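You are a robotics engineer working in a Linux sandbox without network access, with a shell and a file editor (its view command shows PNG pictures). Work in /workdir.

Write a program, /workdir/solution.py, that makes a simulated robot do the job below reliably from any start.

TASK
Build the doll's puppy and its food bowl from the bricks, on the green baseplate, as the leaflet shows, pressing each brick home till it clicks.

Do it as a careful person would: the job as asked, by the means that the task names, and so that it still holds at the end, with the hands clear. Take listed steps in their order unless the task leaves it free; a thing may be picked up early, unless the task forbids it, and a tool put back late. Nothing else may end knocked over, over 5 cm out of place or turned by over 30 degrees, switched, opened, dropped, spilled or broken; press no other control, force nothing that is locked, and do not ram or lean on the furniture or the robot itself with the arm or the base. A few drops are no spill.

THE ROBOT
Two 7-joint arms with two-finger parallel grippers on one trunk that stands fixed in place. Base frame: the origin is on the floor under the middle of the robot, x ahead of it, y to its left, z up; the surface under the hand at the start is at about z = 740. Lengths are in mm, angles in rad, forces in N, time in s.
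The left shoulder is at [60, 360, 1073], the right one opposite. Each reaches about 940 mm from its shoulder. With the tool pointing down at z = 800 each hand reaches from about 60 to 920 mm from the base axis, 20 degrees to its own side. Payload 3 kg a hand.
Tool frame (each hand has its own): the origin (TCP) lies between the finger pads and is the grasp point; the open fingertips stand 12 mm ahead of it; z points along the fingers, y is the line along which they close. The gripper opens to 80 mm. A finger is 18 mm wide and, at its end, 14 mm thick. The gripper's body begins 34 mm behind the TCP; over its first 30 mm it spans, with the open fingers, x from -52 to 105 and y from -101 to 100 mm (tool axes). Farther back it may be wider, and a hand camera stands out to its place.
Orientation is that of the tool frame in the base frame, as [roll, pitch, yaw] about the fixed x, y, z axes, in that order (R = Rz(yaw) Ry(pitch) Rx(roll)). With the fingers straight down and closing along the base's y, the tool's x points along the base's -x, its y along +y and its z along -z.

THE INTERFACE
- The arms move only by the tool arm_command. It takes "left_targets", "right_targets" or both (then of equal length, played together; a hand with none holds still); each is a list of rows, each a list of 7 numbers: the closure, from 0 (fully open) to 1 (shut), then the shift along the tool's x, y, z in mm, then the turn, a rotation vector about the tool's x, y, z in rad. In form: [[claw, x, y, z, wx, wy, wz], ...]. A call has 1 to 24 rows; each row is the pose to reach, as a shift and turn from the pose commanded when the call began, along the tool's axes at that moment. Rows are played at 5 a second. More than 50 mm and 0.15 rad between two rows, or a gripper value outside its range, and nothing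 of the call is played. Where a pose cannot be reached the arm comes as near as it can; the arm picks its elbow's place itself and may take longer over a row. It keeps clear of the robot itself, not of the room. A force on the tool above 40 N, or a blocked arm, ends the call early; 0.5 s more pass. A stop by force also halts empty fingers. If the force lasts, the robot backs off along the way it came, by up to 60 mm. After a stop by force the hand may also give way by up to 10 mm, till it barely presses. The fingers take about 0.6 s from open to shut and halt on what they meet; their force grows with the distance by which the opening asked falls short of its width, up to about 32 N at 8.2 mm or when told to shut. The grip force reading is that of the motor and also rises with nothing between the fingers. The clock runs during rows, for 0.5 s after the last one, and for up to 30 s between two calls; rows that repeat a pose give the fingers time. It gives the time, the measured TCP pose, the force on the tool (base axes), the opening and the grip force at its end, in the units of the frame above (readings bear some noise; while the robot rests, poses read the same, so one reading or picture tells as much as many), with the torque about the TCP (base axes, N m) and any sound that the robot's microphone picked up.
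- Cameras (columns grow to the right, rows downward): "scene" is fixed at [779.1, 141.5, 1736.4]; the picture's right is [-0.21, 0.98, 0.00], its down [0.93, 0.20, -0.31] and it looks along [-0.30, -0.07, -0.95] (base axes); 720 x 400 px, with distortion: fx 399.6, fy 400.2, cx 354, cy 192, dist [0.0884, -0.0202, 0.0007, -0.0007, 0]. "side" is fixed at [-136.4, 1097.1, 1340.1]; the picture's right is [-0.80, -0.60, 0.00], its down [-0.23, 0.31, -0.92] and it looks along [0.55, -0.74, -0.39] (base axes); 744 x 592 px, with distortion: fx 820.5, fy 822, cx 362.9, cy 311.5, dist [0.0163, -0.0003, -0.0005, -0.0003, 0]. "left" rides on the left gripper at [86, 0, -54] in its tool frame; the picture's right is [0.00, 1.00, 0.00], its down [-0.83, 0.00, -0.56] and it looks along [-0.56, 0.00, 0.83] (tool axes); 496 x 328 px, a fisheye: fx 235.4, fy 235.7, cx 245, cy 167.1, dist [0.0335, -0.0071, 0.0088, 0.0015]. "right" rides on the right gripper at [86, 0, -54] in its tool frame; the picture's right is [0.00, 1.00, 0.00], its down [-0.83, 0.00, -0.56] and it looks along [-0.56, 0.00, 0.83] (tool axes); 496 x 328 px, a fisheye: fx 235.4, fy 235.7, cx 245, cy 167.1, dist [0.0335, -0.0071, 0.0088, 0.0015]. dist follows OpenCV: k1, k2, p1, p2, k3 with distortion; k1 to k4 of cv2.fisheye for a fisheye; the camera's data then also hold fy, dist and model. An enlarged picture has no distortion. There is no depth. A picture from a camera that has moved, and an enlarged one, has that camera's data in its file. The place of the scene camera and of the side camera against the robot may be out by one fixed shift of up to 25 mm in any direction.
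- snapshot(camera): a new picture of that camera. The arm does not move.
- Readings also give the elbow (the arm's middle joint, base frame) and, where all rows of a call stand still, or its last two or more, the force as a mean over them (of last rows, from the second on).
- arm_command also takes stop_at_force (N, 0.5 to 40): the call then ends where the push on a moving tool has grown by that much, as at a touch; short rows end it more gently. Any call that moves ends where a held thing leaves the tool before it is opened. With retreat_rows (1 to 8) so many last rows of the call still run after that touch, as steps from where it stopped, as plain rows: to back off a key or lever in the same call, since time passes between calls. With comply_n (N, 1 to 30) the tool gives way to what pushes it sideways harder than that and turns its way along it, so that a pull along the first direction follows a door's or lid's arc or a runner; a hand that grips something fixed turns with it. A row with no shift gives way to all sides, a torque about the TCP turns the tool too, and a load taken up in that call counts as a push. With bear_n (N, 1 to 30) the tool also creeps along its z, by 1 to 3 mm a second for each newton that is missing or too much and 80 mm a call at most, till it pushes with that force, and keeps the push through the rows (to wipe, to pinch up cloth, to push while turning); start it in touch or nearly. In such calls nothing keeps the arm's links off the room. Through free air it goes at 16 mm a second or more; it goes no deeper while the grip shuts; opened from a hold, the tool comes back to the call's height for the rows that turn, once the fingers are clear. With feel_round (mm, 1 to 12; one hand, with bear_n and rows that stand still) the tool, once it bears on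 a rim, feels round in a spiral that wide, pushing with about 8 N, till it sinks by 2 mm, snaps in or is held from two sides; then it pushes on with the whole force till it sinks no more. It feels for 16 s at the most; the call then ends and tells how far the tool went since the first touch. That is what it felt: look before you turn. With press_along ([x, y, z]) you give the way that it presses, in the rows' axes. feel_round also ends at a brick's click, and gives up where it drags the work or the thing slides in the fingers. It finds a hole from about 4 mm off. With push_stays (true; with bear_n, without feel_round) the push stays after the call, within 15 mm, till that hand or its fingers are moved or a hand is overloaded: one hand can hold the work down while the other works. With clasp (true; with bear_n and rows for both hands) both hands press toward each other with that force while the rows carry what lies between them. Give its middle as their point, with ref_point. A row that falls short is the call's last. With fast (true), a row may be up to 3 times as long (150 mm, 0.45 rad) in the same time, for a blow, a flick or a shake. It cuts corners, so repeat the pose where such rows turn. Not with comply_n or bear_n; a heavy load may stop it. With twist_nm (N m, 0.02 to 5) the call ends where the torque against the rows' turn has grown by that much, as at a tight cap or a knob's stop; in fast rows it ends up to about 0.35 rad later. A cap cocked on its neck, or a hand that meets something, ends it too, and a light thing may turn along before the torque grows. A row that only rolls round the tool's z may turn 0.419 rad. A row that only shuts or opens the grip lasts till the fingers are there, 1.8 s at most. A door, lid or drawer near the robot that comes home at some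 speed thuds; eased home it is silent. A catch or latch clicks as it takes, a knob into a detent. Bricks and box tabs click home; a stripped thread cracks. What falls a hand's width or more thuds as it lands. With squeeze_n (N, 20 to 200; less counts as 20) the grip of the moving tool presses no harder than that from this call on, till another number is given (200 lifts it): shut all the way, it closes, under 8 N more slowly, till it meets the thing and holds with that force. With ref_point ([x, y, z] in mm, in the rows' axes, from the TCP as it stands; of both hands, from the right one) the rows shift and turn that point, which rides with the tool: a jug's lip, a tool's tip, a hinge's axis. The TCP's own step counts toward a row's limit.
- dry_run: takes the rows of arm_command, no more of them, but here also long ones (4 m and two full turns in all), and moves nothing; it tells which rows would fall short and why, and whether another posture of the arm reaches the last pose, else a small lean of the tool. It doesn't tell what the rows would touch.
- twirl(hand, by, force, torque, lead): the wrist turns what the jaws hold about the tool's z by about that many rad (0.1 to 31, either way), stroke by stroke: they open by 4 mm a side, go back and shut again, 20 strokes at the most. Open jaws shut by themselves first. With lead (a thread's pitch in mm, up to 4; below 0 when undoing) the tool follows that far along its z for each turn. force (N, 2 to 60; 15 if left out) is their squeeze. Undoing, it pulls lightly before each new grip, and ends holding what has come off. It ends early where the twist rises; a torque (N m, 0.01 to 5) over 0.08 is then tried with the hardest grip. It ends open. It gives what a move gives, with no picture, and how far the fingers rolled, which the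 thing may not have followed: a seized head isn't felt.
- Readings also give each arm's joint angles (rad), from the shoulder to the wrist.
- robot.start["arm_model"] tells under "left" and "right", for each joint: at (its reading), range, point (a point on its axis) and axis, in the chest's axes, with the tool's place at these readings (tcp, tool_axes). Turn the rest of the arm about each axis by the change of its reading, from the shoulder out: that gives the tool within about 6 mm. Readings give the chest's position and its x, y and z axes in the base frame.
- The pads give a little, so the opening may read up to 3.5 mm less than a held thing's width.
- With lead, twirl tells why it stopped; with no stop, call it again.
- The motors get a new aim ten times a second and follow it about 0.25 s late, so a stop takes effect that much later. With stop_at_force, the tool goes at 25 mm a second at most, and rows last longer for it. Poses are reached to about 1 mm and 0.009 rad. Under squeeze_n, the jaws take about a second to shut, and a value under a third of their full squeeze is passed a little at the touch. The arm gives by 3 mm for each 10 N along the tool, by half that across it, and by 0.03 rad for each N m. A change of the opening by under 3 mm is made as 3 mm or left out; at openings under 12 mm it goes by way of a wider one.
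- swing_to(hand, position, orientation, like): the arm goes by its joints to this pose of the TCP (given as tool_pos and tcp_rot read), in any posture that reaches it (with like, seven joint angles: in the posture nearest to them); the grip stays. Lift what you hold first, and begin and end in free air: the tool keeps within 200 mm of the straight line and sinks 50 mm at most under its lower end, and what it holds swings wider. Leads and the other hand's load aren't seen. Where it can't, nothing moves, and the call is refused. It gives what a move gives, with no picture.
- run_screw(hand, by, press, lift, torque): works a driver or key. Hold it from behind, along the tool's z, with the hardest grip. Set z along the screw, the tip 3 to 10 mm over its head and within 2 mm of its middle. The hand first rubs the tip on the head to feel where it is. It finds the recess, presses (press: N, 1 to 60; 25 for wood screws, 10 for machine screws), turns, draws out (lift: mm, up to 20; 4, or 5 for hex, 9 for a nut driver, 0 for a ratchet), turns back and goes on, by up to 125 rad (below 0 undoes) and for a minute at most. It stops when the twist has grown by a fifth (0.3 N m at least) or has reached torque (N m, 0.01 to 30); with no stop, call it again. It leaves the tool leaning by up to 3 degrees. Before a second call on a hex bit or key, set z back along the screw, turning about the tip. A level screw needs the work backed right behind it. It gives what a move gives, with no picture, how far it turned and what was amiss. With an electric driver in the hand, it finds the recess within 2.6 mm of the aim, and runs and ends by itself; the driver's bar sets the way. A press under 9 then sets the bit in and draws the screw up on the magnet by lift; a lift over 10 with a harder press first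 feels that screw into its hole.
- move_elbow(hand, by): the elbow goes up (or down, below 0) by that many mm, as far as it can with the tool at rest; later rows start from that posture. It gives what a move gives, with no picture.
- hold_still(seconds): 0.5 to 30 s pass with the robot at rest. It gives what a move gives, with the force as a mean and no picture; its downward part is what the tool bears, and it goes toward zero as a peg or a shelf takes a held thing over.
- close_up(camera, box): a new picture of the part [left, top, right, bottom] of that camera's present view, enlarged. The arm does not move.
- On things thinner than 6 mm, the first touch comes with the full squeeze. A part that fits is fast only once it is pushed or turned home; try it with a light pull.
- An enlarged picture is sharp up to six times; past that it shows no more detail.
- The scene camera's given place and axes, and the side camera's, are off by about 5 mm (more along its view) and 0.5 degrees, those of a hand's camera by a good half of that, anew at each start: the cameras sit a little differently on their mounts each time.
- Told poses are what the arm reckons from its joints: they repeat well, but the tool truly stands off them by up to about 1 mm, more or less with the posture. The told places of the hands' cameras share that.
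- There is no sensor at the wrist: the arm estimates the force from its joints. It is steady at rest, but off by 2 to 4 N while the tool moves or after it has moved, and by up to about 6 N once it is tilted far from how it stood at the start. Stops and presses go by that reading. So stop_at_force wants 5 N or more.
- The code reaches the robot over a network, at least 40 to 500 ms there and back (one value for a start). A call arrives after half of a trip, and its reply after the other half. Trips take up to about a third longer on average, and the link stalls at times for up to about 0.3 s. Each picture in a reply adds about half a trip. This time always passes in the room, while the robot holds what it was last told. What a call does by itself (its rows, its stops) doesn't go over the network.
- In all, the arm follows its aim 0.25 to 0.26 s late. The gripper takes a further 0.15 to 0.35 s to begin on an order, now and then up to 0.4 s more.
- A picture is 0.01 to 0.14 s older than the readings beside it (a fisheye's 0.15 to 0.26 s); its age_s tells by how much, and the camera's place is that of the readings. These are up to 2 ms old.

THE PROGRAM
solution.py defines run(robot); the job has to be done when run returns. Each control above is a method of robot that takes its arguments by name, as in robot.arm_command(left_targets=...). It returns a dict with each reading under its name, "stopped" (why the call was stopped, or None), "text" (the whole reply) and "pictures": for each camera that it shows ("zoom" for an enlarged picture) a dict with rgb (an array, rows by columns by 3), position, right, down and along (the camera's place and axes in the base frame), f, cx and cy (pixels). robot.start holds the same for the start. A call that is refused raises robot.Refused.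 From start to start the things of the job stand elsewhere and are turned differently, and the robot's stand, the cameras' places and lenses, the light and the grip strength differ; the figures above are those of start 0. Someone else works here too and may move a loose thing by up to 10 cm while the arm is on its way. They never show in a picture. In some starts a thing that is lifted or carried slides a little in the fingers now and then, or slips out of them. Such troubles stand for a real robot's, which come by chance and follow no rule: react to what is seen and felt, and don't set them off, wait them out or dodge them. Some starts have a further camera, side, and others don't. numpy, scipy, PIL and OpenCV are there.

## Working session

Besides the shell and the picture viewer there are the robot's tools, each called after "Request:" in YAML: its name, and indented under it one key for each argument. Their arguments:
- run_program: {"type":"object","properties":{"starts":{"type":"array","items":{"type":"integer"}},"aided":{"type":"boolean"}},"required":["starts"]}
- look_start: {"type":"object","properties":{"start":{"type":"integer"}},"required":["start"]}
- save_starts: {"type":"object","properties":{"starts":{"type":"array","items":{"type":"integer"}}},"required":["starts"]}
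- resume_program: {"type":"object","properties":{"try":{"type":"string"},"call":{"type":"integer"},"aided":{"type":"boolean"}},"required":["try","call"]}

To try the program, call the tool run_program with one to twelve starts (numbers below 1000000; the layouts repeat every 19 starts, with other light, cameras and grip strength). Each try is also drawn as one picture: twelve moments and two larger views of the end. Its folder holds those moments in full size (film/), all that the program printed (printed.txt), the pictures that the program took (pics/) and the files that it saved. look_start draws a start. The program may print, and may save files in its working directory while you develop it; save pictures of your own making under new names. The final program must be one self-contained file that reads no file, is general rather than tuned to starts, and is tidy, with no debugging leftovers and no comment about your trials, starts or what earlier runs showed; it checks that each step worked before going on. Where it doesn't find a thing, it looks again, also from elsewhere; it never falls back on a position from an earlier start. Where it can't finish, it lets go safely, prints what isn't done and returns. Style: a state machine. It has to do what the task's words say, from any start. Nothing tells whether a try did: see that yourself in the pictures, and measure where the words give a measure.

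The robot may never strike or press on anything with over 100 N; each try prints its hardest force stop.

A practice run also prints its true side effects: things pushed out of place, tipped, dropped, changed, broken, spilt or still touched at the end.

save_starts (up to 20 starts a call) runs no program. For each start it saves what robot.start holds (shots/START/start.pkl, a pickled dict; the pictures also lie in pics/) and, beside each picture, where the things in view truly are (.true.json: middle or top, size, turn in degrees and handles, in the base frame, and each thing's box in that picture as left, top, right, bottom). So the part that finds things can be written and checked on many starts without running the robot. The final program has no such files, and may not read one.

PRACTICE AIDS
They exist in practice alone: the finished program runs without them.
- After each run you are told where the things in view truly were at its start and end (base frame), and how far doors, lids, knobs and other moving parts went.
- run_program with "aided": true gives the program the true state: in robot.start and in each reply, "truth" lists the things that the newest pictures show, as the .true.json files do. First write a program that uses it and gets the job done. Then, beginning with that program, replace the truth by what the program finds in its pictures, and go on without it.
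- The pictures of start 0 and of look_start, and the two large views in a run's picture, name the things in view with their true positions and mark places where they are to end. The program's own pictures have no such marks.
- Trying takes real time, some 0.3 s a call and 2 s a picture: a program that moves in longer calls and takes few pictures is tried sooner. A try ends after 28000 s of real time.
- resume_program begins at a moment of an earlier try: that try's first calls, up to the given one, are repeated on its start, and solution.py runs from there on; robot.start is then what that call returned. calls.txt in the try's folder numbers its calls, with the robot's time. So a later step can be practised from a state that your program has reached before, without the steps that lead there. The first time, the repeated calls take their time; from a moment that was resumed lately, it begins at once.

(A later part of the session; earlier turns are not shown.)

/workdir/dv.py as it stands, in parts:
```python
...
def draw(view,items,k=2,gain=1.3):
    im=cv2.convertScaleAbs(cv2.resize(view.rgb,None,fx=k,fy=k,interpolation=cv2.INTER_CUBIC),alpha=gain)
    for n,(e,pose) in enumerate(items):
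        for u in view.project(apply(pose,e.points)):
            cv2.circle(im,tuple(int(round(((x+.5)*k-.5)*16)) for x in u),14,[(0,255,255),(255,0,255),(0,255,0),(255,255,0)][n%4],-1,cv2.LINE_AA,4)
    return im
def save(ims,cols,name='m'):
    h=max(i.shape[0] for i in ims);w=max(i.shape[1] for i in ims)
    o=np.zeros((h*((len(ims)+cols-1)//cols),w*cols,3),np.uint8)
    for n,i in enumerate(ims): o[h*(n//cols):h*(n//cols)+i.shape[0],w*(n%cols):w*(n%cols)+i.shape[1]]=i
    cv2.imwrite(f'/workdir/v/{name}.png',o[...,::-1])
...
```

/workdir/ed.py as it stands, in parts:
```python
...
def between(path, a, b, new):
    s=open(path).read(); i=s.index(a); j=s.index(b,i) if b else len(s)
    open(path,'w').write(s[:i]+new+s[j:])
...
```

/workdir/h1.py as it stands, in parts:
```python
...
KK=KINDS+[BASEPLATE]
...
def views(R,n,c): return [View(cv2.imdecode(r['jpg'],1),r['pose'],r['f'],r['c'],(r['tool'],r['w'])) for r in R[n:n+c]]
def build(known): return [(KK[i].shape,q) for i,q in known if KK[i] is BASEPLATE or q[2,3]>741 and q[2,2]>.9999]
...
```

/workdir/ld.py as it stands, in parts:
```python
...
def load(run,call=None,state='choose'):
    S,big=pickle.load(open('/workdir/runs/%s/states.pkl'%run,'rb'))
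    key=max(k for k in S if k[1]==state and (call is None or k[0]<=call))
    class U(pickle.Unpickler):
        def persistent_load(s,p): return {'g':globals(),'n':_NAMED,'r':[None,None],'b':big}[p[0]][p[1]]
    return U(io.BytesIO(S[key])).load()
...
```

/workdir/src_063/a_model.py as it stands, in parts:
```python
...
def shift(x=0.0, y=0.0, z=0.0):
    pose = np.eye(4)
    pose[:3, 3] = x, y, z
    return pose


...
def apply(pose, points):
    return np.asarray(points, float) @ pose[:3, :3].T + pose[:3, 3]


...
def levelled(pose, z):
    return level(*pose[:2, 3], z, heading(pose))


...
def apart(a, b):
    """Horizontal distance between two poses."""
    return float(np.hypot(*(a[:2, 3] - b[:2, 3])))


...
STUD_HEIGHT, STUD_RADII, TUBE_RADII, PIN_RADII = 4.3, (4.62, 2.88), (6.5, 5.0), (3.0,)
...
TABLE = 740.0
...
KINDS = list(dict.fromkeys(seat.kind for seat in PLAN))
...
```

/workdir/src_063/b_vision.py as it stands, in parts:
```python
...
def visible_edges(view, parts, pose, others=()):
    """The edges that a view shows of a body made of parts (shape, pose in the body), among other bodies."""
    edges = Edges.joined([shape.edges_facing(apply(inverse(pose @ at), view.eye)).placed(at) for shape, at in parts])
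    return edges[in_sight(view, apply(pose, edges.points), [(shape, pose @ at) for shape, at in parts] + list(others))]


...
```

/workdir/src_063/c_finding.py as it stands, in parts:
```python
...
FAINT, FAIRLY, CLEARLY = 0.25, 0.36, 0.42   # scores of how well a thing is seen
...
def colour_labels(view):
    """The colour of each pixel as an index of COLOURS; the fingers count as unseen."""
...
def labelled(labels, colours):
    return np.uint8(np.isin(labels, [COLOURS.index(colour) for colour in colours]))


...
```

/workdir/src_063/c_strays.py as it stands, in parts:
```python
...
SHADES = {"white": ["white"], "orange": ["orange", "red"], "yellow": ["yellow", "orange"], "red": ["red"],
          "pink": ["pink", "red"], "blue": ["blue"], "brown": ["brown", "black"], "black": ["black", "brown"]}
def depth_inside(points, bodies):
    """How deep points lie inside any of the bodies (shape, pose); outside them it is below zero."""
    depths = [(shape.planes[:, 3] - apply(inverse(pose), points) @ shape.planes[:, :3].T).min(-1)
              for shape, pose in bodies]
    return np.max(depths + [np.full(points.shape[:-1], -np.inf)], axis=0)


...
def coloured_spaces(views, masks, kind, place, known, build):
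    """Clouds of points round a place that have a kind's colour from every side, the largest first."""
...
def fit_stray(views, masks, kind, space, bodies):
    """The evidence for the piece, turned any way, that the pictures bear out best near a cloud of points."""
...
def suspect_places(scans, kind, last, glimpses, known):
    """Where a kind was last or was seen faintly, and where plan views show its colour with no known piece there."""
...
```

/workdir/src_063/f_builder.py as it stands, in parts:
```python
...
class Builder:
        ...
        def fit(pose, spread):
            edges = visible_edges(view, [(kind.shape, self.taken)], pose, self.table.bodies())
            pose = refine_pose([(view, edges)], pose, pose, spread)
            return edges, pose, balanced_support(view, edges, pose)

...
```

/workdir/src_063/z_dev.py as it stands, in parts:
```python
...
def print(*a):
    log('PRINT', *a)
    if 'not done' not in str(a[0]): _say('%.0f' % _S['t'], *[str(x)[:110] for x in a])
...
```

Request:
run_program:
  starts: [89,80,83,18,9,10,12,2,16,5]
  aided: true

```text
start 89: the program ran to its end; ended at 1483 s after 859 calls; force stops 0; side effects: none; picture: runs/063_start89/film.png
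truly, at the start (base frame, mm): green base plate middle [635.0, 82.0, 745.0], turned 46.0 degrees; white two-by-two brick middle [429.0, -304.0, 752.0], turned 40.0 degrees; white two-by-two brick middle [390.0, 277.0, 752.0], turned -30.0 degrees; orange two-by-two brick middle [420.0, 90.0, 752.0], turned -98.0 degrees; orange two-by-two brick middle [434.0, -200.0, 752.0], turned 112.0 degrees; blue two-by-two brick middle [582.0, 208.0, 752.0], turned -13.0 degrees; yellow two-by-two building tile middle [569.0, -135.0, 743.0], turned -75.0 degrees; white two-by-six building plate middle [403.0, 458.0, 745.0], turned 126.0 degrees; orange two-by-four brick middle [545.0, -205.0, 752.0], turned 55.0 degrees; white two-by-two brick middle [505.0, 119.0, 752.0], turned -44.0 degrees; brown two-by-two building tile middle [568.0, 404.0, 743.0], turned -157.0 degrees; orange two-by-two sloped brick middle [605.0, 306.0, 752.0], turned -110.0 degrees; red two-by-two building plate middle [473.0, -108.0, 745.0], turned -123.0 degrees; white two-by-three brick middle [458.0, 256.0, 752.0], turned 45.0 degrees; orange two-by-four building plate middle [634.0, -50.0, 745.0], turned 18.0 degrees; black one-by-two building tile middle [487.0, 18.0, 743.0], turned 18.0 degrees
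truly, at the end (base frame, mm): green base plate middle [633.0, 82.0, 745.0], turned 46.0 degrees; white two-by-two brick middle [622.0, 71.0, 803.0], turned -134.0 degrees; white two-by-two brick middle [667.0, 117.0, 758.0], turned 46.0 degrees; orange two-by-two brick middle [667.0, 117.0, 777.0], turned 46.0 degrees; orange two-by-two brick middle [622.0, 71.0, 854.0], turned -44.0 degrees; blue two-by-two brick middle [566.0, 59.0, 758.0], turned 136.0 degrees; yellow two-by-two building tile middle [566.0, 59.0, 769.0], turned 136.0 degrees; white two-by-six building plate middle [644.0, 94.0, 790.0], turned -134.0 degrees; orange two-by-four brick middle [656.0, 105.0, 803.0], turned -134.0 degrees; white two-by-two brick middle [622.0, 71.0, 758.0], turned 46.0 degrees; brown two-by-two building tile middle [645.0, 94.0, 814.0], turned 136.0 degrees; orange two-by-two sloped brick middle [667.0, 117.0, 822.0], turned -134.0 degrees; red two-by-two building plate middle [622.0, 71.0, 816.0], turned 46.0 degrees; white two-by-three brick middle [617.0, 65.0, 829.0], turned -134.0 degrees; orange two-by-four building plate middle [622.0, 71.0, 867.0], turned -44.0 degrees; black one-by-two building tile middle [606.0, 53.0, 839.0], turned 136.0 degrees
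built 20 troubles 7 real 2140

start 80: the program ran to its end; ended at 1719 s after 963 calls; force stops 0; side effects: none; picture: runs/063_start80/film.png
truly, at the start (base frame, mm): green base plate middle [664.0, -47.0, 745.0], turned -92.0 degrees; white two-by-two brick middle [528.0, -53.0, 752.0], turned -128.0 degrees; white two-by-two brick middle [567.0, 64.0, 752.0], turned 70.0 degrees; orange two-by-two brick middle [511.0, 23.0, 752.0], turned 180.0 degrees; orange two-by-two brick middle [686.0, -239.0, 752.0], turned -129.0 degrees; blue two-by-two brick middle [520.0, 220.0, 752.0], turned 164.0 degrees; yellow two-by-two building tile middle [752.0, -297.0, 743.0], turned 8.0 degrees; white two-by-six building plate middle [766.0, 362.0, 745.0], turned -158.0 degrees; orange two-by-four brick middle [582.0, -232.0, 752.0], turned -143.0 degrees; white two-by-two brick middle [536.0, -125.0, 752.0], turned -171.0 degrees; brown two-by-two building tile middle [854.0, 290.0, 743.0], turned 153.0 degrees; orange two-by-two sloped brick middle [606.0, 210.0, 752.0], turned -150.0 degrees; red two-by-two building plate middle [615.0, -371.0, 745.0], turned 129.0 degrees; white two-by-three brick middle [642.0, 273.0, 752.0], turned -30.0 degrees; orange two-by-four building plate middle [773.0, -72.0, 745.0], turned 7.0 degrees; black one-by-two building tile middle [510.0, 100.0, 743.0], turned -120.0 degrees
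truly, at the end (base frame, mm): green base plate middle [663.0, -48.0, 745.0], turned -91.0 degrees; white two-by-two brick middle [663.0, -64.0, 758.0], turned -1.0 degrees; white two-by-two brick middle [664.0, -64.0, 803.0], turned -1.0 degrees; orange two-by-two brick middle [663.0, -64.0, 777.0], turned -91.0 degrees; orange two-by-two brick middle [664.0, -64.0, 854.0], turned -1.0 degrees; blue two-by-two brick middle [631.0, -112.0, 758.0], turned -91.0 degrees; yellow two-by-two building tile middle [631.0, -112.0, 769.0], turned -91.0 degrees; white two-by-six building plate middle [664.0, -32.0, 790.0], turned -91.0 degrees; orange two-by-four brick middle [664.0, -16.0, 803.0], turned -91.0 degrees; white two-by-two brick middle [664.0, 0.0, 758.0], turned 179.0 degrees; brown two-by-two building tile middle [664.0, -32.0, 814.0], turned 89.0 degrees; orange two-by-two sloped brick middle [664.0, 0.0, 822.0], turned -91.0 degrees; red two-by-two building plate middle [664.0, -64.0, 816.0], turned 179.0 degrees; white two-by-three brick middle [664.0, -72.0, 829.0], turned -91.0 degrees; orange two-by-four building plate middle [664.0, -64.0, 867.0], turned -1.0 degrees; black one-by-two building tile middle [663.0, -88.0, 840.0], turned 179.0 degrees
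built 20 troubles 12 real 2430

start 83: the program ran to its end; ended at 1244 s after 827 calls; force stops 0; side effects: none; picture: runs/063_start83/film.png
truly, at the start (base frame, mm): green base plate middle [667.0, 80.0, 745.0], turned 91.0 degrees; white two-by-two brick middle [423.0, 1.0, 752.0], turned 27.0 degrees; white two-by-two brick middle [581.0, 165.0, 752.0], turned 90.0 degrees; orange two-by-two brick middle [712.0, 253.0, 752.0], turned 151.0 degrees; orange two-by-two brick middle [580.0, -103.0, 752.0], turned -102.0 degrees; blue two-by-two brick middle [548.0, 97.0, 752.0], turned 118.0 degrees; yellow two-by-two building tile middle [450.0, -224.0, 743.0], turned 179.0 degrees; white two-by-six building plate middle [450.0, 272.0, 745.0], turned -56.0 degrees; orange two-by-four brick middle [597.0, -218.0, 752.0], turned -97.0 degrees; white two-by-two brick middle [566.0, -45.0, 752.0], turned 93.0 degrees; brown two-by-two building tile middle [563.0, 253.0, 743.0], turned 15.0 degrees; orange two-by-two sloped brick middle [842.0, 315.0, 752.0], turned 121.0 degrees; red two-by-two building plate middle [657.0, -72.0, 745.0], turned 139.0 degrees; white two-by-three brick middle [611.0, 415.0, 752.0], turned -47.0 degrees; orange two-by-four building plate middle [472.0, -148.0, 745.0], turned 74.0 degrees; black one-by-two building tile middle [643.0, 252.0, 743.0], turned 138.0 degrees
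truly, at the end (base frame, mm): green base plate middle [666.0, 81.0, 745.0], turned 90.0 degrees; white two-by-two brick middle [666.0, 97.0, 758.0], turned 90.0 degrees; white two-by-two brick middle [666.0, 33.0, 758.0], turned 90.0 degrees; orange two-by-two brick middle [666.0, 98.0, 854.0], turned -180.0 degrees; orange two-by-two brick middle [666.0, 33.0, 777.0], turned 0.0 degrees; blue two-by-two brick middle [698.0, 145.0, 758.0], turned -90.0 degrees; yellow two-by-two building tile middle [698.0, 145.0, 769.0], turned -90.0 degrees; white two-by-six building plate middle [666.0, 65.0, 790.0], turned -90.0 degrees; orange two-by-four brick middle [666.0, 49.0, 803.0], turned -90.0 degrees; white two-by-two brick middle [666.0, 97.0, 803.0], turned 90.0 degrees; brown two-by-two building tile middle [666.0, 65.0, 814.0], turned 0.0 degrees; orange two-by-two sloped brick middle [667.0, 33.0, 822.0], turned 90.0 degrees; red two-by-two building plate middle [666.0, 97.0, 816.0], turned -180.0 degrees; white two-by-three brick middle [666.0, 105.0, 829.0], turned -90.0 degrees; orange two-by-four building plate middle [666.0, 97.0, 841.0], turned -180.0 degrees; black one-by-two building tile middle [666.0, 121.0, 839.0], turned -180.0 degrees
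built 20 troubles 7 real 1880

start 18: the program ran to its end; ended at 2176 s after 1068 calls; force stops 0; side effects: none; picture: runs/063_start18/film.png
truly, at the start (base frame, mm): green base plate middle [692.0, 90.0, 745.0], turned -97.0 degrees; white two-by-two brick middle [653.0, -282.0, 752.0], turned -2.0 degrees; white two-by-two brick middle [656.0, 219.0, 752.0], turned 70.0 degrees; orange two-by-two brick middle [599.0, 427.0, 752.0], turned 169.0 degrees; orange two-by-two brick middle [658.0, -57.0, 752.0], turned -6.0 degrees; blue two-by-two brick middle [784.0, 162.0, 752.0], turned -103.0 degrees; yellow two-by-two building tile middle [840.0, 65.0, 743.0], turned 75.0 degrees; white two-by-six building plate middle [667.0, 393.0, 745.0], turned -75.0 degrees; orange two-by-four brick middle [563.0, -40.0, 752.0], turned -60.0 degrees; white two-by-two brick middle [570.0, -163.0, 752.0], turned -122.0 degrees; brown two-by-two building tile middle [938.0, 336.0, 743.0], turned -169.0 degrees; orange two-by-two sloped brick middle [794.0, 221.0, 752.0], turned 134.0 degrees; red two-by-two building plate middle [778.0, -242.0, 745.0], turned 39.0 degrees; white two-by-three brick middle [559.0, 102.0, 752.0], turned 75.0 degrees; orange two-by-four building plate middle [812.0, -162.0, 745.0], turned -35.0 degrees; black one-by-two building tile middle [549.0, 400.0, 743.0], turned 39.0 degrees
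truly, at the end (base frame, mm): green base plate middle [687.0, 94.0, 745.0], turned -95.0 degrees; white two-by-two brick middle [685.0, 78.0, 803.0], turned -5.0 degrees; white two-by-two brick middle [691.0, 142.0, 758.0], turned -95.0 degrees; orange two-by-two brick middle [691.0, 142.0, 777.0], turned 85.0 degrees; orange two-by-two brick middle [685.0, 78.0, 777.0], turned -95.0 degrees; blue two-by-two brick middle [649.0, 33.0, 758.0], turned 85.0 degrees; yellow two-by-two building tile middle [649.0, 33.0, 769.0], turned -95.0 degrees; white two-by-six building plate middle [688.0, 110.0, 790.0], turned 85.0 degrees; orange two-by-four brick middle [690.0, 126.0, 803.0], turned -95.0 degrees; white two-by-two brick middle [685.0, 78.0, 758.0], turned -5.0 degrees; brown two-by-two building tile middle [688.0, 110.0, 814.0], turned -5.0 degrees; orange two-by-two sloped brick middle [691.0, 142.0, 822.0], turned -95.0 degrees; red two-by-two building plate middle [685.0, 78.0, 816.0], turned 85.0 degrees; white two-by-three brick middle [685.0, 70.0, 829.0], turned -95.0 degrees; orange two-by-four building plate middle [685.0, 78.0, 841.0], turned -5.0 degrees; black one-by-two building tile middle [683.0, 54.0, 839.0], turned -5.0 degrees
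built 20 troubles 15 real 3029

start 9: the program ran to its end; ended at 1375 s after 860 calls; force stops 0; side effects: none; picture: runs/063_start9/film.png
truly, at the start (base frame, mm): green base plate middle [620.0, 115.0, 745.0], turned 8.0 degrees; white two-by-two brick middle [718.0, -218.0, 752.0], turned 48.0 degrees; white two-by-two brick middle [612.0, 299.0, 752.0], turned -117.0 degrees; orange two-by-two brick middle [681.0, 267.0, 752.0], turned -10.0 degrees; orange two-by-two brick middle [567.0, -80.0, 752.0], turned 83.0 degrees; blue two-by-two brick middle [673.0, -57.0, 752.0], turned 39.0 degrees; yellow two-by-two building tile middle [497.0, 61.0, 743.0], turned 113.0 degrees; white two-by-six building plate middle [742.0, 313.0, 745.0], turned -91.0 degrees; orange two-by-four brick middle [724.0, -132.0, 752.0], turned -58.0 degrees; white two-by-two brick middle [781.0, -35.0, 752.0], turned -74.0 degrees; brown two-by-two building tile middle [540.0, 490.0, 743.0], turned -84.0 degrees; orange two-by-two sloped brick middle [766.0, 146.0, 752.0], turned -87.0 degrees; red two-by-two building plate middle [505.0, -285.0, 745.0], turned 179.0 degrees; white two-by-three brick middle [647.0, 21.0, 752.0], turned 179.0 degrees; orange two-by-four building plate middle [769.0, 71.0, 745.0], turned -103.0 degrees; black one-by-two building tile middle [492.0, 337.0, 743.0], turned 25.0 degrees
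truly, at the end (base frame, mm): green base plate middle [617.0, 111.0, 745.0], turned 9.0 degrees; white two-by-two brick middle [601.0, 109.0, 758.0], turned -171.0 degrees; white two-by-two brick middle [664.0, 119.0, 758.0], turned -81.0 degrees; orange two-by-two brick middle [664.0, 119.0, 777.0], turned 9.0 degrees; orange two-by-two brick middle [601.0, 109.0, 777.0], turned -171.0 degrees; blue two-by-two brick middle [549.0, 133.0, 758.0], turned -171.0 degrees; yellow two-by-two building tile middle [549.0, 133.0, 769.0], turned -81.0 degrees; white two-by-six building plate middle [633.0, 114.0, 790.0], turned 9.0 degrees; orange two-by-four brick middle [649.0, 116.0, 803.0], turned -171.0 degrees; white two-by-two brick middle [601.0, 108.0, 803.0], turned 99.0 degrees; brown two-by-two building tile middle [633.0, 114.0, 814.0], turned 9.0 degrees; orange two-by-two sloped brick middle [664.0, 119.0, 822.0], turned -171.0 degrees; red two-by-two building plate middle [601.0, 108.0, 816.0], turned -81.0 degrees; white two-by-three brick middle [593.0, 107.0, 829.0], turned -171.0 degrees; orange two-by-four building plate middle [601.0, 108.0, 841.0], turned 99.0 degrees; black one-by-two building tile middle [578.0, 104.0, 839.0], turned 99.0 degrees
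built 20 troubles 6 real 2086

start 10: the program ran to its end; ended at 1718 s after 1022 calls; force stops 0; side effects: none; picture: runs/063_start10/film.png
truly, at the start (base frame, mm): green base plate middle [536.0, -84.0, 745.0], turned 166.0 degrees; white two-by-two brick middle [664.0, -91.0, 752.0], turned 108.0 degrees; white two-by-two brick middle [562.0, 366.0, 752.0], turned -131.0 degrees; orange two-by-two brick middle [636.0, 87.0, 752.0], turned -145.0 degrees; orange two-by-two brick middle [480.0, -365.0, 752.0], turned 31.0 degrees; blue two-by-two brick middle [687.0, 169.0, 752.0], turned 0.0 degrees; yellow two-by-two building tile middle [540.0, -262.0, 743.0], turned 120.0 degrees; white two-by-six building plate middle [511.0, 281.0, 745.0], turned 144.0 degrees; orange two-by-four brick middle [447.0, -211.0, 752.0], turned 160.0 degrees; white two-by-two brick middle [695.0, -281.0, 752.0], turned 163.0 degrees; brown two-by-two building tile middle [500.0, 199.0, 743.0], turned -40.0 degrees; orange two-by-two sloped brick middle [463.0, 38.0, 752.0], turned 7.0 degrees; red two-by-two building plate middle [403.0, -101.0, 745.0], turned -83.0 degrees; white two-by-three brick middle [557.0, 35.0, 752.0], turned 10.0 degrees; orange two-by-four building plate middle [635.0, -398.0, 745.0], turned -38.0 degrees; black one-by-two building tile middle [500.0, 131.0, 743.0], turned -100.0 degrees
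truly, at the end (base frame, mm): green base plate middle [533.0, -81.0, 745.0], turned 166.0 degrees; white two-by-two brick middle [579.0, -92.0, 758.0], turned -104.0 degrees; white two-by-two brick middle [517.0, -77.0, 803.0], turned -104.0 degrees; orange two-by-two brick middle [517.0, -77.0, 854.0], turned -104.0 degrees; orange two-by-two brick middle [579.0, -92.0, 777.0], turned 166.0 degrees; blue two-by-two brick middle [479.0, -34.0, 758.0], turned 166.0 degrees; yellow two-by-two building tile middle [478.0, -34.0, 769.0], turned -104.0 degrees; white two-by-six building plate middle [548.0, -85.0, 790.0], turned -14.0 degrees; orange two-by-four brick middle [564.0, -88.0, 803.0], turned 166.0 degrees; white two-by-two brick middle [517.0, -77.0, 758.0], turned -104.0 degrees; brown two-by-two building tile middle [548.0, -85.0, 814.0], turned 166.0 degrees; orange two-by-two sloped brick middle [580.0, -92.0, 822.0], turned 166.0 degrees; red two-by-two building plate middle [517.0, -77.0, 816.0], turned 76.0 degrees; white two-by-three brick middle [510.0, -75.0, 829.0], turned -14.0 degrees; orange two-by-four building plate middle [518.0, -77.0, 867.0], turned 76.0 degrees; black one-by-two building tile middle [494.0, -71.0, 839.0], turned -104.0 degrees
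built 20 troubles 11 real 2487

start 12: the program ran to its end; ended at 1189 s after 752 calls; force stops 0; side effects: none; picture: runs/063_start12/film.png
truly, at the start (base frame, mm): green base plate middle [532.0, 93.0, 745.0], turned 83.0 degrees; white two-by-two brick middle [604.0, -152.0, 752.0], turned -57.0 degrees; white two-by-two brick middle [485.0, 265.0, 752.0], turned 6.0 degrees; orange two-by-two brick middle [432.0, 467.0, 752.0], turned 30.0 degrees; orange two-by-two brick middle [686.0, 122.0, 752.0], turned -31.0 degrees; blue two-by-two brick middle [711.0, -19.0, 752.0], turned -5.0 degrees; yellow two-by-two building tile middle [410.0, -227.0, 743.0], turned -34.0 degrees; white two-by-six building plate middle [525.0, 418.0, 745.0], turned -138.0 degrees; orange two-by-four brick middle [508.0, -265.0, 752.0], turned -6.0 degrees; white two-by-two brick middle [580.0, -229.0, 752.0], turned -85.0 degrees; brown two-by-two building tile middle [429.0, 219.0, 743.0], turned 135.0 degrees; orange two-by-two sloped brick middle [630.0, 155.0, 752.0], turned -90.0 degrees; red two-by-two building plate middle [499.0, -144.0, 745.0], turned -131.0 degrees; white two-by-three brick middle [492.0, -43.0, 752.0], turned -131.0 degrees; orange two-by-four building plate middle [611.0, -76.0, 745.0], turned -168.0 degrees; black one-by-two building tile middle [690.0, 267.0, 743.0], turned 83.0 degrees
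truly, at the end (base frame, mm): green base plate middle [528.0, 96.0, 745.0], turned 83.0 degrees; white two-by-two brick middle [526.0, 80.0, 758.0], turned 83.0 degrees; white two-by-two brick middle [534.0, 143.0, 758.0], turned -97.0 degrees; orange two-by-two brick middle [526.0, 80.0, 854.0], turned 83.0 degrees; orange two-by-two brick middle [526.0, 80.0, 777.0], turned 173.0 degrees; blue two-by-two brick middle [488.0, 36.0, 758.0], turned 173.0 degrees; yellow two-by-two building tile middle [488.0, 36.0, 769.0], turned 83.0 degrees; white two-by-six building plate middle [530.0, 111.0, 790.0], turned 83.0 degrees; orange two-by-four brick middle [532.0, 127.0, 803.0], turned 83.0 degrees; white two-by-two brick middle [526.0, 80.0, 803.0], turned -97.0 degrees; brown two-by-two building tile middle [530.0, 111.0, 814.0], turned 83.0 degrees; orange two-by-two sloped brick middle [534.0, 143.0, 822.0], turned -97.0 degrees; red two-by-two building plate middle [526.0, 80.0, 816.0], turned -97.0 degrees; white two-by-three brick middle [525.0, 72.0, 829.0], turned -97.0 degrees; orange two-by-four building plate middle [526.0, 80.0, 841.0], turned 173.0 degrees; black one-by-two building tile middle [523.0, 56.0, 840.0], turned -7.0 degrees
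built 20 troubles 4 real 1760

start 2: the program ran to its end; ended at 1389 s after 845 calls; force stops 0; side effects: none; picture: runs/063_start2/film.png
truly, at the start (base frame, mm): green base plate middle [711.0, 8.0, 745.0], turned -90.0 degrees; white two-by-two brick middle [771.0, -171.0, 752.0], turned 79.0 degrees; white two-by-two brick middle [856.0, 62.0, 752.0], turned 59.0 degrees; orange two-by-two brick middle [536.0, 121.0, 752.0], turned -6.0 degrees; orange two-by-two brick middle [645.0, -354.0, 752.0], turned 25.0 degrees; blue two-by-two brick middle [781.0, 398.0, 752.0], turned 140.0 degrees; yellow two-by-two building tile middle [667.0, -114.0, 743.0], turned 8.0 degrees; white two-by-six building plate middle [717.0, 308.0, 745.0], turned 63.0 degrees; orange two-by-four brick middle [587.0, -282.0, 752.0], turned 122.0 degrees; white two-by-two brick middle [861.0, -340.0, 752.0], turned 163.0 degrees; brown two-by-two building tile middle [590.0, 309.0, 743.0], turned 139.0 degrees; orange two-by-two sloped brick middle [802.0, 146.0, 752.0], turned 32.0 degrees; red two-by-two building plate middle [608.0, -53.0, 745.0], turned 5.0 degrees; white two-by-three brick middle [539.0, 38.0, 752.0], turned -88.0 degrees; orange two-by-four building plate middle [835.0, -36.0, 745.0], turned 29.0 degrees; black one-by-two building tile middle [617.0, 211.0, 743.0], turned -18.0 degrees
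truly, at the end (base frame, mm): green base plate middle [705.0, 11.0, 745.0], turned -91.0 degrees; white two-by-two brick middle [705.0, 59.0, 758.0], turned 89.0 degrees; white two-by-two brick middle [705.0, -5.0, 803.0], turned 89.0 degrees; orange two-by-two brick middle [705.0, 59.0, 777.0], turned 179.0 degrees; orange two-by-two brick middle [705.0, -5.0, 854.0], turned 179.0 degrees; blue two-by-two brick middle [672.0, -52.0, 758.0], turned -1.0 degrees; yellow two-by-two building tile middle [672.0, -52.0, 769.0], turned -91.0 degrees; white two-by-six building plate middle [705.0, 27.0, 790.0], turned 89.0 degrees; orange two-by-four brick middle [705.0, 43.0, 803.0], turned 89.0 degrees; white two-by-two brick middle [704.0, -5.0, 758.0], turned -90.0 degrees; brown two-by-two building tile middle [705.0, 27.0, 814.0], turned 89.0 degrees; orange two-by-two sloped brick middle [705.0, 59.0, 822.0], turned -91.0 degrees; red two-by-two building plate middle [705.0, -5.0, 816.0], turned 89.0 degrees; white two-by-three brick middle [705.0, -13.0, 828.0], turned -91.0 degrees; orange two-by-four building plate middle [705.0, -5.0, 841.0], turned -1.0 degrees; black one-by-two building tile middle [704.0, -29.0, 839.0], turned -1.0 degrees
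built 20 troubles 10 real 2121

start 16: the program ran to its end; ended at 1815 s after 940 calls; force stops 0; side effects: none; picture: runs/063_start16/film.png
truly, at the start (base frame, mm): green base plate middle [680.0, 70.0, 745.0], turned 172.0 degrees; white two-by-two brick middle [645.0, -144.0, 752.0], turned -160.0 degrees; white two-by-two brick middle [456.0, 128.0, 752.0], turned -84.0 degrees; orange two-by-two brick middle [674.0, 166.0, 752.0], turned -160.0 degrees; orange two-by-two brick middle [441.0, -315.0, 752.0], turned -33.0 degrees; blue two-by-two brick middle [631.0, 416.0, 752.0], turned -55.0 degrees; yellow two-by-two building tile middle [590.0, -110.0, 743.0], turned 13.0 degrees; white two-by-six building plate middle [818.0, 266.0, 745.0], turned 89.0 degrees; orange two-by-four brick middle [492.0, 62.0, 752.0], turned -97.0 degrees; white two-by-two brick middle [712.0, -264.0, 752.0], turned -68.0 degrees; brown two-by-two building tile middle [449.0, 470.0, 743.0], turned 130.0 degrees; orange two-by-two sloped brick middle [742.0, -33.0, 752.0], turned -155.0 degrees; red two-by-two building plate middle [512.0, -292.0, 745.0], turned -124.0 degrees; white two-by-three brick middle [446.0, 301.0, 752.0], turned 62.0 degrees; orange two-by-four building plate middle [479.0, -230.0, 745.0], turned -164.0 degrees; black one-by-two building tile middle [607.0, 351.0, 743.0], turned -27.0 degrees
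truly, at the end (base frame, mm): green base plate middle [683.0, 70.0, 745.0], turned 172.0 degrees; white two-by-two brick middle [730.0, 63.0, 758.0], turned 82.0 degrees; white two-by-two brick middle [667.0, 72.0, 803.0], turned -98.0 degrees; orange two-by-two brick middle [730.0, 63.0, 777.0], turned -98.0 degrees; orange two-by-two brick middle [667.0, 72.0, 777.0], turned 82.0 degrees; blue two-by-two brick middle [624.0, 110.0, 758.0], turned -8.0 degrees; yellow two-by-two building tile middle [623.0, 110.0, 769.0], turned 82.0 degrees; white two-by-six building plate middle [698.0, 68.0, 790.0], turned 172.0 degrees; orange two-by-four brick middle [714.0, 65.0, 803.0], turned 172.0 degrees; white two-by-two brick middle [667.0, 72.0, 758.0], turned 82.0 degrees; brown two-by-two building tile middle [698.0, 68.0, 814.0], turned -98.0 degrees; orange two-by-two sloped brick middle [730.0, 63.0, 822.0], turned 172.0 degrees; red two-by-two building plate middle [667.0, 72.0, 816.0], turned -8.0 degrees; white two-by-three brick middle [659.0, 73.0, 829.0], turned 172.0 degrees; orange two-by-four building plate middle [667.0, 72.0, 867.0], turned -98.0 degrees; black one-by-two building tile middle [643.0, 75.0, 840.0], turned -98.0 degrees
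built 20 troubles 10 real 2550

start 5: the program ran to its end; ended at 2011 s after 1073 calls; force stops 0; side effects: none; picture: runs/063_start5/film.png
truly, at the start (base frame, mm): green base plate middle [579.0, -84.0, 745.0], turned -92.0 degrees; white two-by-two brick middle [480.0, -321.0, 752.0], turned 12.0 degrees; white two-by-two brick middle [513.0, 110.0, 752.0], turned 133.0 degrees; orange two-by-two brick middle [700.0, -58.0, 752.0], turned 170.0 degrees; orange two-by-two brick middle [610.0, -325.0, 752.0], turned -112.0 degrees; blue two-by-two brick middle [723.0, 328.0, 752.0], turned 64.0 degrees; yellow two-by-two building tile middle [695.0, -308.0, 743.0], turned -28.0 degrees; white two-by-six building plate middle [666.0, 206.0, 745.0], turned -104.0 degrees; orange two-by-four brick middle [566.0, 49.0, 752.0], turned 14.0 degrees; white two-by-two brick middle [626.0, -426.0, 752.0], turned 161.0 degrees; brown two-by-two building tile middle [447.0, 167.0, 743.0], turned -165.0 degrees; orange two-by-two sloped brick middle [467.0, 19.0, 752.0], turned -146.0 degrees; red two-by-two building plate middle [520.0, -487.0, 745.0], turned 72.0 degrees; white two-by-three brick middle [583.0, -227.0, 752.0], turned 15.0 degrees; orange two-by-four building plate middle [720.0, -192.0, 745.0], turned -25.0 degrees; black one-by-two building tile middle [450.0, 85.0, 743.0], turned -3.0 degrees
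truly, at the end (base frame, mm): green base plate middle [578.0, -79.0, 745.0], turned -90.0 degrees; white two-by-two brick middle [578.0, -31.0, 758.0], turned 180.0 degrees; white two-by-two brick middle [578.0, -95.0, 758.0], turned -90.0 degrees; orange two-by-two brick middle [578.0, -95.0, 854.0], turned 180.0 degrees; orange two-by-two brick middle [578.0, -95.0, 777.0], turned 0.0 degrees; blue two-by-two brick middle [546.0, -142.0, 758.0], turned -90.0 degrees; yellow two-by-two building tile middle [546.0, -142.0, 769.0], turned 180.0 degrees; white two-by-six building plate middle [578.0, -63.0, 790.0], turned -90.0 degrees; orange two-by-four brick middle [578.0, -47.0, 803.0], turned -90.0 degrees; white two-by-two brick middle [578.0, -95.0, 803.0], turned 180.0 degrees; brown two-by-two building tile middle [578.0, -63.0, 814.0], turned 180.0 degrees; orange two-by-two sloped brick middle [578.0, -31.0, 822.0], turned -90.0 degrees; red two-by-two building plate middle [578.0, -95.0, 816.0], turned 90.0 degrees; white two-by-three brick middle [578.0, -103.0, 829.0], turned -90.0 degrees; orange two-by-four building plate middle [578.0, -95.0, 867.0], turned 180.0 degrees; black one-by-two building tile middle [578.0, -119.0, 839.0], turned 180.0 degrees
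built 20 troubles 14 real 2648
```

```bash
cd /workdir && cat ld.py; cat > h4.py <<'EOF'
from h1 import *
from ld import load
ims = []
for d in sorted(glob.glob('runs/063_start*')):
    R = pickle.load(open(d + '/rec.pkl', 'rb'))['rec']
    S = pickle.load(open(d + '/states.pkl', 'rb'))[0]; key = min(k for k in S if k[1] == 'choose')
    T = load(d[5:], *key).table; tree = cKDTree(T.leaflets)
    for r in R:
        if 'hunt' in r and r['hunt'][3] is not None:
            k, place, known, pose, c, truth = r['hunt']; sh = KINDS[k].shape; pts = apply(pose, sh.surface); mid = apply(pose, sh.middle)
            dist, i = tree.query(mid); low = pts[:, 2].min() - TABLE
            if r['state'] == 'choose' or dist < 60 or low > 3 or low < -1.5:
                print(d[5:], r['n'], 'FORCED' if r['state'] == 'choose' else '', KINDS[k].name, 'off %.0f' % apart(pose, shift(*place)), 'leaf %.0f dx %.0f' % (dist, mid[0] - T.leaflets[i, 0]), 'low %.1f' % low, 'gap to known %.1f' % -depth_inside(pts, [(KK[i].shape, q) for i, q in known]).max(), c)
                if r['state'] == 'choose' and apart(pose, shift(*place)) < 45: ims += [draw(v, [(visible_edges(v, [(sh, np.eye(4))], pose, []), pose)], k=.7) for v in views(R, r['n'], c)]
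save(ims, 4)
EOF
python3 h4.py
```

```text
# load a Builder state of a dev run offline: b=load(run,call,state)
from dv import *
import io
_NAMED=[*PLAN,*KINDS,BASEPLATE,*[k.shape for k in KINDS]]
def load(run,call=None,state='choose'):
    S,big=pickle.load(open('/workdir/runs/%s/states.pkl'%run,'rb'))
    key=max(k for k in S if k[1]==state and (call is None or k[0]<=call))
    class U(pickle.Unpickler):
        def persistent_load(s,p): return {'g':globals(),'n':_NAMED,'r':[None,None],'b':big}[p[0]][p[1]]
    return U(io.BytesIO(S[key])).load()
def tilt(q): return np.degrees(np.arccos(np.clip(q[2,2],-1,1)))
063_start10 56  black 1x2 tile off 112 leaf 157 dx -155 low -15.6 gap to known 1.2 4
063_start12 28  white 2x2 brick off 100 leaf 18 dx 15 low 32.7 gap to known 72.2 3
063_start12 35  orange 2x2 brick off 105 leaf 13 dx 11 low 18.6 gap to known 57.3 4
063_start18 32  brown 1x2 brick off 62 leaf 6 dx 2 low 5.7 gap to known 48.7 4
063_start18 56  white 2x2 brick off 7 leaf 237 dx -236 low 11.3 gap to known 5.1 4
063_start2 32  orange 2x2 brick off 91 leaf 4 dx 3 low 41.7 gap to known 92.0 4
063_start89 28  white 2x2 brick off 78 leaf 4 dx 3 low -6.8 gap to known 40.7 4
063_start89 32  white 2x2 brick off 69 leaf 28 dx -25 low 25.0 gap to known 19.1 3
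063_start89 35  white 2x3 brick off 41 leaf 7 dx -7 low -11.2 gap to known 12.3 2
063_start9 32  orange 2x2 brick off 91 leaf 9 dx 8 low 17.2 gap to known 75.3 4
063_start9 36  orange 2x2 brick off 46 leaf 8 dx -7 low 11.6 gap to known 94.9 4Traceback (most recent call last):
  File "/workdir/h4.py", line 15, in <module>
    save(ims, 4)
    ~~~~^^^^^^^^
  File "/workdir/dv.py", line 16, in save
    h=max(i.shape[0] for i in ims);w=max(i.shape[1] for i in ims)
ValueError: max() iterable argument is empty
```

View /workdir/v/m.png

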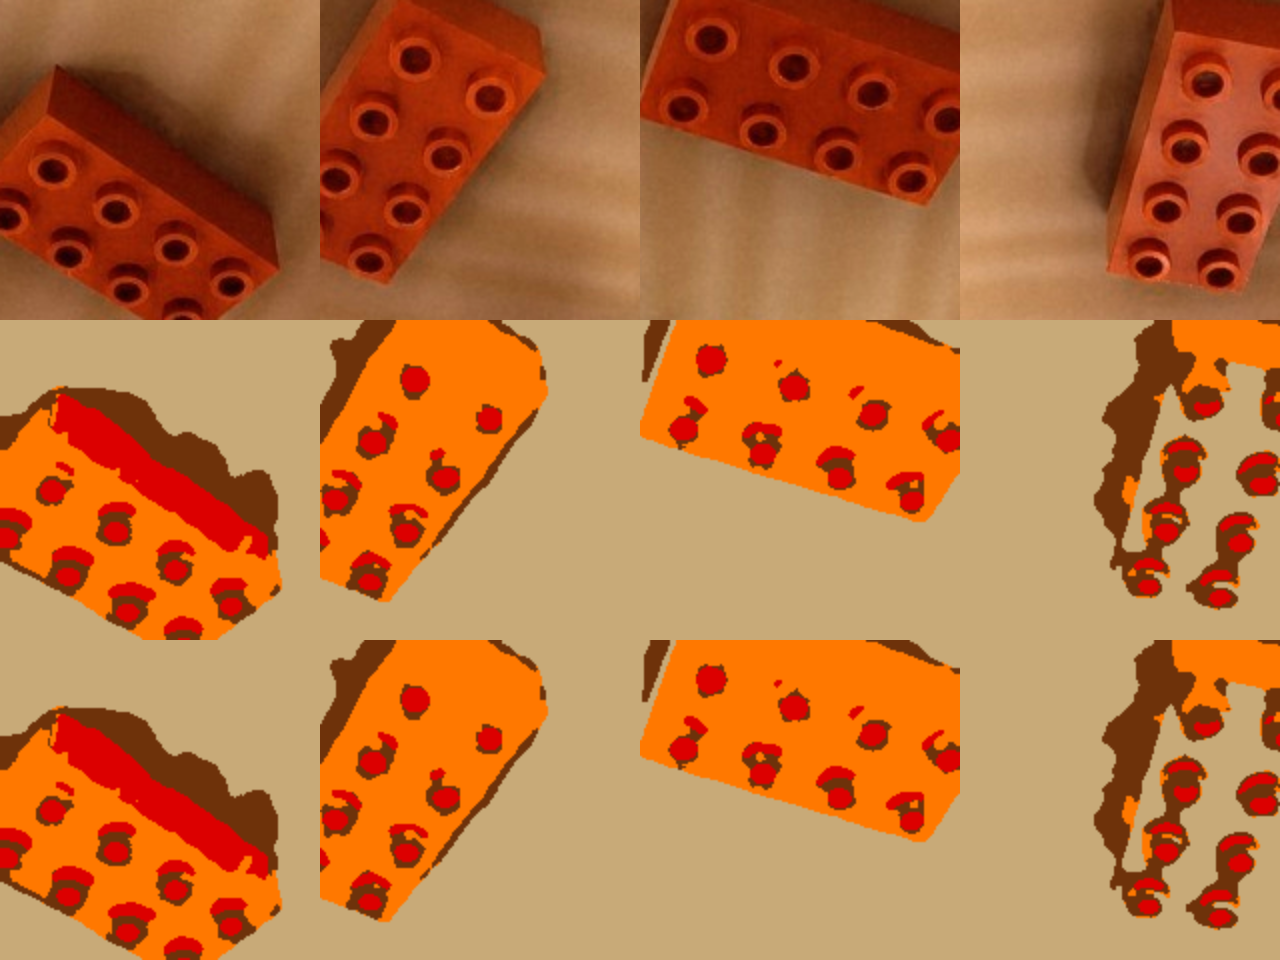

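```bash
cd /workdir && cat > h5.py <<'EOF'
from h1 import *
rows = []
for d in sorted(sum((glob.glob('runs/%s_start*' % a) for a in '025 028 030 032 033 035 052 063'.split()), [])):
    try: R = pickle.load(open(d + '/rec.pkl', 'rb'))['rec']
    except Exception as e: continue
    for r in R:
        if 'hunt' in r and r['hunt'][3] is not None:
            k, place, known, pose, c, truth = r['hunt']; sh = KINDS[k].shape; pts = apply(pose, sh.surface); mid = apply(pose, sh.middle)
            low = pts[:, 2].min() - TABLE; gap = -depth_inside(pts, [(KK[i].shape, q) for i, q in known]).max()
            near = min([np.linalg.norm(np.array(t['centre']) - mid) for t in truth or [] if 'centre' in t] + [99])
            rows.append((low, gap, near, d[5:], r['n'], KINDS[k].name, apart(pose, shift(*place))))
print(len(rows), 'on table', np.percentile([r[0] for r in rows if abs(r[0]) < 4], [0, 1, 50, 99, 100]))
for r in sorted(rows):
    if r[0] < -2 or r[0] > 2 and r[1] > 4.6: print('low %.1f gap %.1f truth %.0f' % r[:3], *r[3:6], 'off %.0f' % r[6])
EOF
python3 h5.py
```

```text
407 on table [-1.73 -0.79  0.17  1.3   2.12]
low -15.6 gap 1.2 truth 57 063_start10 56 black 1x2 tile off 112
low -11.2 gap 12.3 truth 99 063_start89 35 white 2x3 brick off 41
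low -6.8 gap 40.7 truth 99 063_start89 28 white 2x2 brick off 78
low 5.7 gap 48.7 truth 99 063_start18 32 brown 1x2 brick off 62
low 11.3 gap 5.1 truth 1 063_start18 56 white 2x2 brick off 7
low 11.6 gap 94.9 truth 99 063_start9 36 orange 2x2 brick off 46
low 17.2 gap 75.3 truth 99 063_start9 32 orange 2x2 brick off 91
low 18.6 gap 57.3 truth 98 063_start12 35 orange 2x2 brick off 105
low 23.8 gap 53.7 truth 11 028_start10 391 brown 1x2 brick off 99
low 24.2 gap 5.3 truth 1 028_start11 187 orange sloped brick off 23
low 25.0 gap 19.1 truth 99 063_start89 32 white 2x2 brick off 69
low 32.7 gap 72.2 truth 99 063_start12 28 white 2x2 brick off 100
low 41.7 gap 92.0 truth 99 063_start2 32 orange 2x2 brick off 91
```

```bash
cd /workdir && python3 - <<'EOF'
from ed import *
S='src/c_strays.py'
between(S, 'def find_stray(', 'def suspect_places(', '''def can_rest(piece, bodies, build):
    """Whether the table or one of the bodies bears a piece, which is sunk neither in the table nor in the build."""
    points = apply(piece.pose, np.vstack([piece.kind.shape.surface, piece.kind.shape.middle]))
    height = points[:, 2].min() - TABLE
    borne = height < 4 or depth_inside(points, bodies).max() > -2 * STUD_HEIGHT
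    return borne and height > -4 and depth_inside(points, build).max() < 2.8


def find_stray(views, kind, place, known, build):
    """The piece of a kind that pictures from several sides show near a place, among known pieces and the build."""
    known = [piece for piece in known if apart(piece.pose, shift(*place)) < 200]
    bodies = [piece.body for piece in known]
    masks = [labelled(colour_labels(view), SHADES[kind.colour]) for view in views]
    fits = [fit_stray(views, masks, kind, space, bodies)
            for space in coloured_spaces(views, masks, kind, place, known, build)]
    for evidence, piece in sorted(fits, key=lambda fit: -fit[0]):
        if piece.score > CLEARLY and evidence > 80 and can_rest(piece, bodies, build):
            if piece.pose[2, 2] > 0.98 and piece.pose[2, 3] < TABLE + 2.0:
                piece.pose = levelled(piece.pose, TABLE)
            return piece
    return None


''')
EOF
cat > h6.py <<'EOF'
from h1 import *
J = [('runs/063_start%d' % s, n) for s, n in ((10, 56), (12, 28), (12, 35), (18, 32), (18, 56), (2, 32), (89, 28), (89, 32), (89, 35), (9, 32), (9, 36), (18, 170), (18, 184), (10, 133), (80, 150))] + [('runs/028_start11', 187)]
with Pool(2) as P_:
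    for s in P_.imap(one, J): print(s, flush=True)
EOF
export OMP_NUM_THREADS=1; python3 h6.py; grep -n -B12 -A6 "TAMP" runs/063_start18/log.txt | grep -v cmd | cut -c1-200 | head -50
```

```text
DIFF 063_start10 56 black 1x2 tile old [609.  -96.4 734.7] t137 new NONE None 24s
DIFF 063_start12 28 white 2x2 brick old [825.5 -27.7 799.5] t138 new NONE None 30s
DIFF 063_start12 35 orange 2x2 brick old [809.  -38.9 785.2] t145 new NONE None 13s
DIFF 063_start18 32 brown 1x2 brick old [925.9 125.6 755.7] t51 new [799.6 157.2 752.1] t95 0.48 50s
same 063_start18 56 white 2x2 brick old [681.5  60.8 751.3] t0 new [681.5  60.9 751.3] t0 0.58 15s
DIFF 063_start2 32 orange 2x2 brick old [ 965.4 -120.3  791.3] t27 new [ 942.8 -155.8  750.6] t37 0.42 36s
DIFF 063_start89 28 white 2x2 brick old [751.8 162.5 744.1] t44 new NONE None 13s
DIFF 063_start89 32 white 2x2 brick old [734.3  95.2 786. ] t72 new NONE None 21s
DIFF 063_start89 35 white 2x3 brick old [743.8  82.1 750.6] t50 new NONE None 32s
DIFF 063_start9 32 orange 2x2 brick old [ 912.2 -113.2  783.5] t140 new NONE None 41s
DIFF 063_start9 36 orange 2x2 brick old [ 876.  -141.3  767.3] t70 new NONE None 27s
same 063_start18 170 orange sloped brick old [783.9 221.9 756.9] t91 new [784.  221.8 756.8] t90 0.47 50s
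same 063_start18 184 orange 2x4 brick old [603.2  -7.4 764.7] t128 new [603.3  -7.5 764.7] t127 0.55 44s
same 063_start10 133 white 2x6 plate old [535.1  51.  758. ] t26 new [535.2  50.9 758. ] t26 0.59 37s
same 063_start80 150 white 2x6 plate old [702.   83.4 745.5] t21 new [702.   83.4 745.5] t21 0.63 39s
same 028_start11 187 orange sloped brick old [516.4  58.2 764.3] t1 new [516.4  58.2 764.3] t1 0.68 47s
1224-2028.3    SUNK 1.5 [-0.67 -0.14 -0.73  1.52  6.75 -7.1 ] clicks 0 F 4.1 gap -0.4
1226-2029.5    SUNK 1.5 [-0.67 -0.14 -0.73  1.52  6.75 -7.1 ] clicks 0 F 7.4 gap -0.4
1228-2030.7    SUNK 1.5 [-0.71 -0.12 -0.82  2.51  8.75 -7.17] clicks 0 F 9.4 gap -0.4
1230-2032.1    SUNK -3.3 [-0.57 -0.11 -0.83  2.51  6.75 -7.17] clicks 0 F 3.9 gap -0.5
1231-2032.1    sight err [-0.8   0.04 -0.81  2.72  7.48 -3.24] held [ -0.17   0.21  -2.85 -59.79  -0.76   0.99] gap -0.4 seat [ 0.76  1.12  1.56 -1.27  5.53  3.53] pic 325:0.70 325:0.65
1232-2032.1 RELEASE (real 2888 call 977)
1235-2035.8 VERIFY (real 2891 call 979)
1236:2035.8 TAMP (real 2891 call 980) pic 326:0.64 326:0.60
--
1280-2086.1    SUNK 4.0 [-0.39 -0.35  0.67 -5.27  5.99 -0.48] clicks 0 F 19.9 gap 0.9
1282-2087.7    SUNK 4.0 [-0.48 -0.38  0.12 -6.25 11.99 -1.28] clicks 0 F 25.0 gap 0.4
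1284-2088.9    SUNK 1.9 [-0.67 -0.52 -0.48 -8.21 11.99 -0.92] clicks 0 F 27.2 gap -0.1
1286-2091.9    SUNK -16.5 [-0.06 -0.4  -0.32 -2.32  3.98 -2.01] clicks 0 F 3.8 gap -0.3
1287-2091.9    sight err [-0.   -0.04  0.02  1.56 -5.26 -1.65] held [-0.8  -0.1   1.71 -3.21 12.98  5.4 ] gap 0.0 seat [ 0.27  0.14  1.39  2.85  2.21 -7.06] pic 336:0.80 336:0.75
1288-2091.9 RELEASE (real 2953 call 1016)
1291-2095.9 VERIFY (real 2956 call 1018)
1292:2095.9 TAMP (real 2957 call 1019) pic 337:0.69 337:0.84
```

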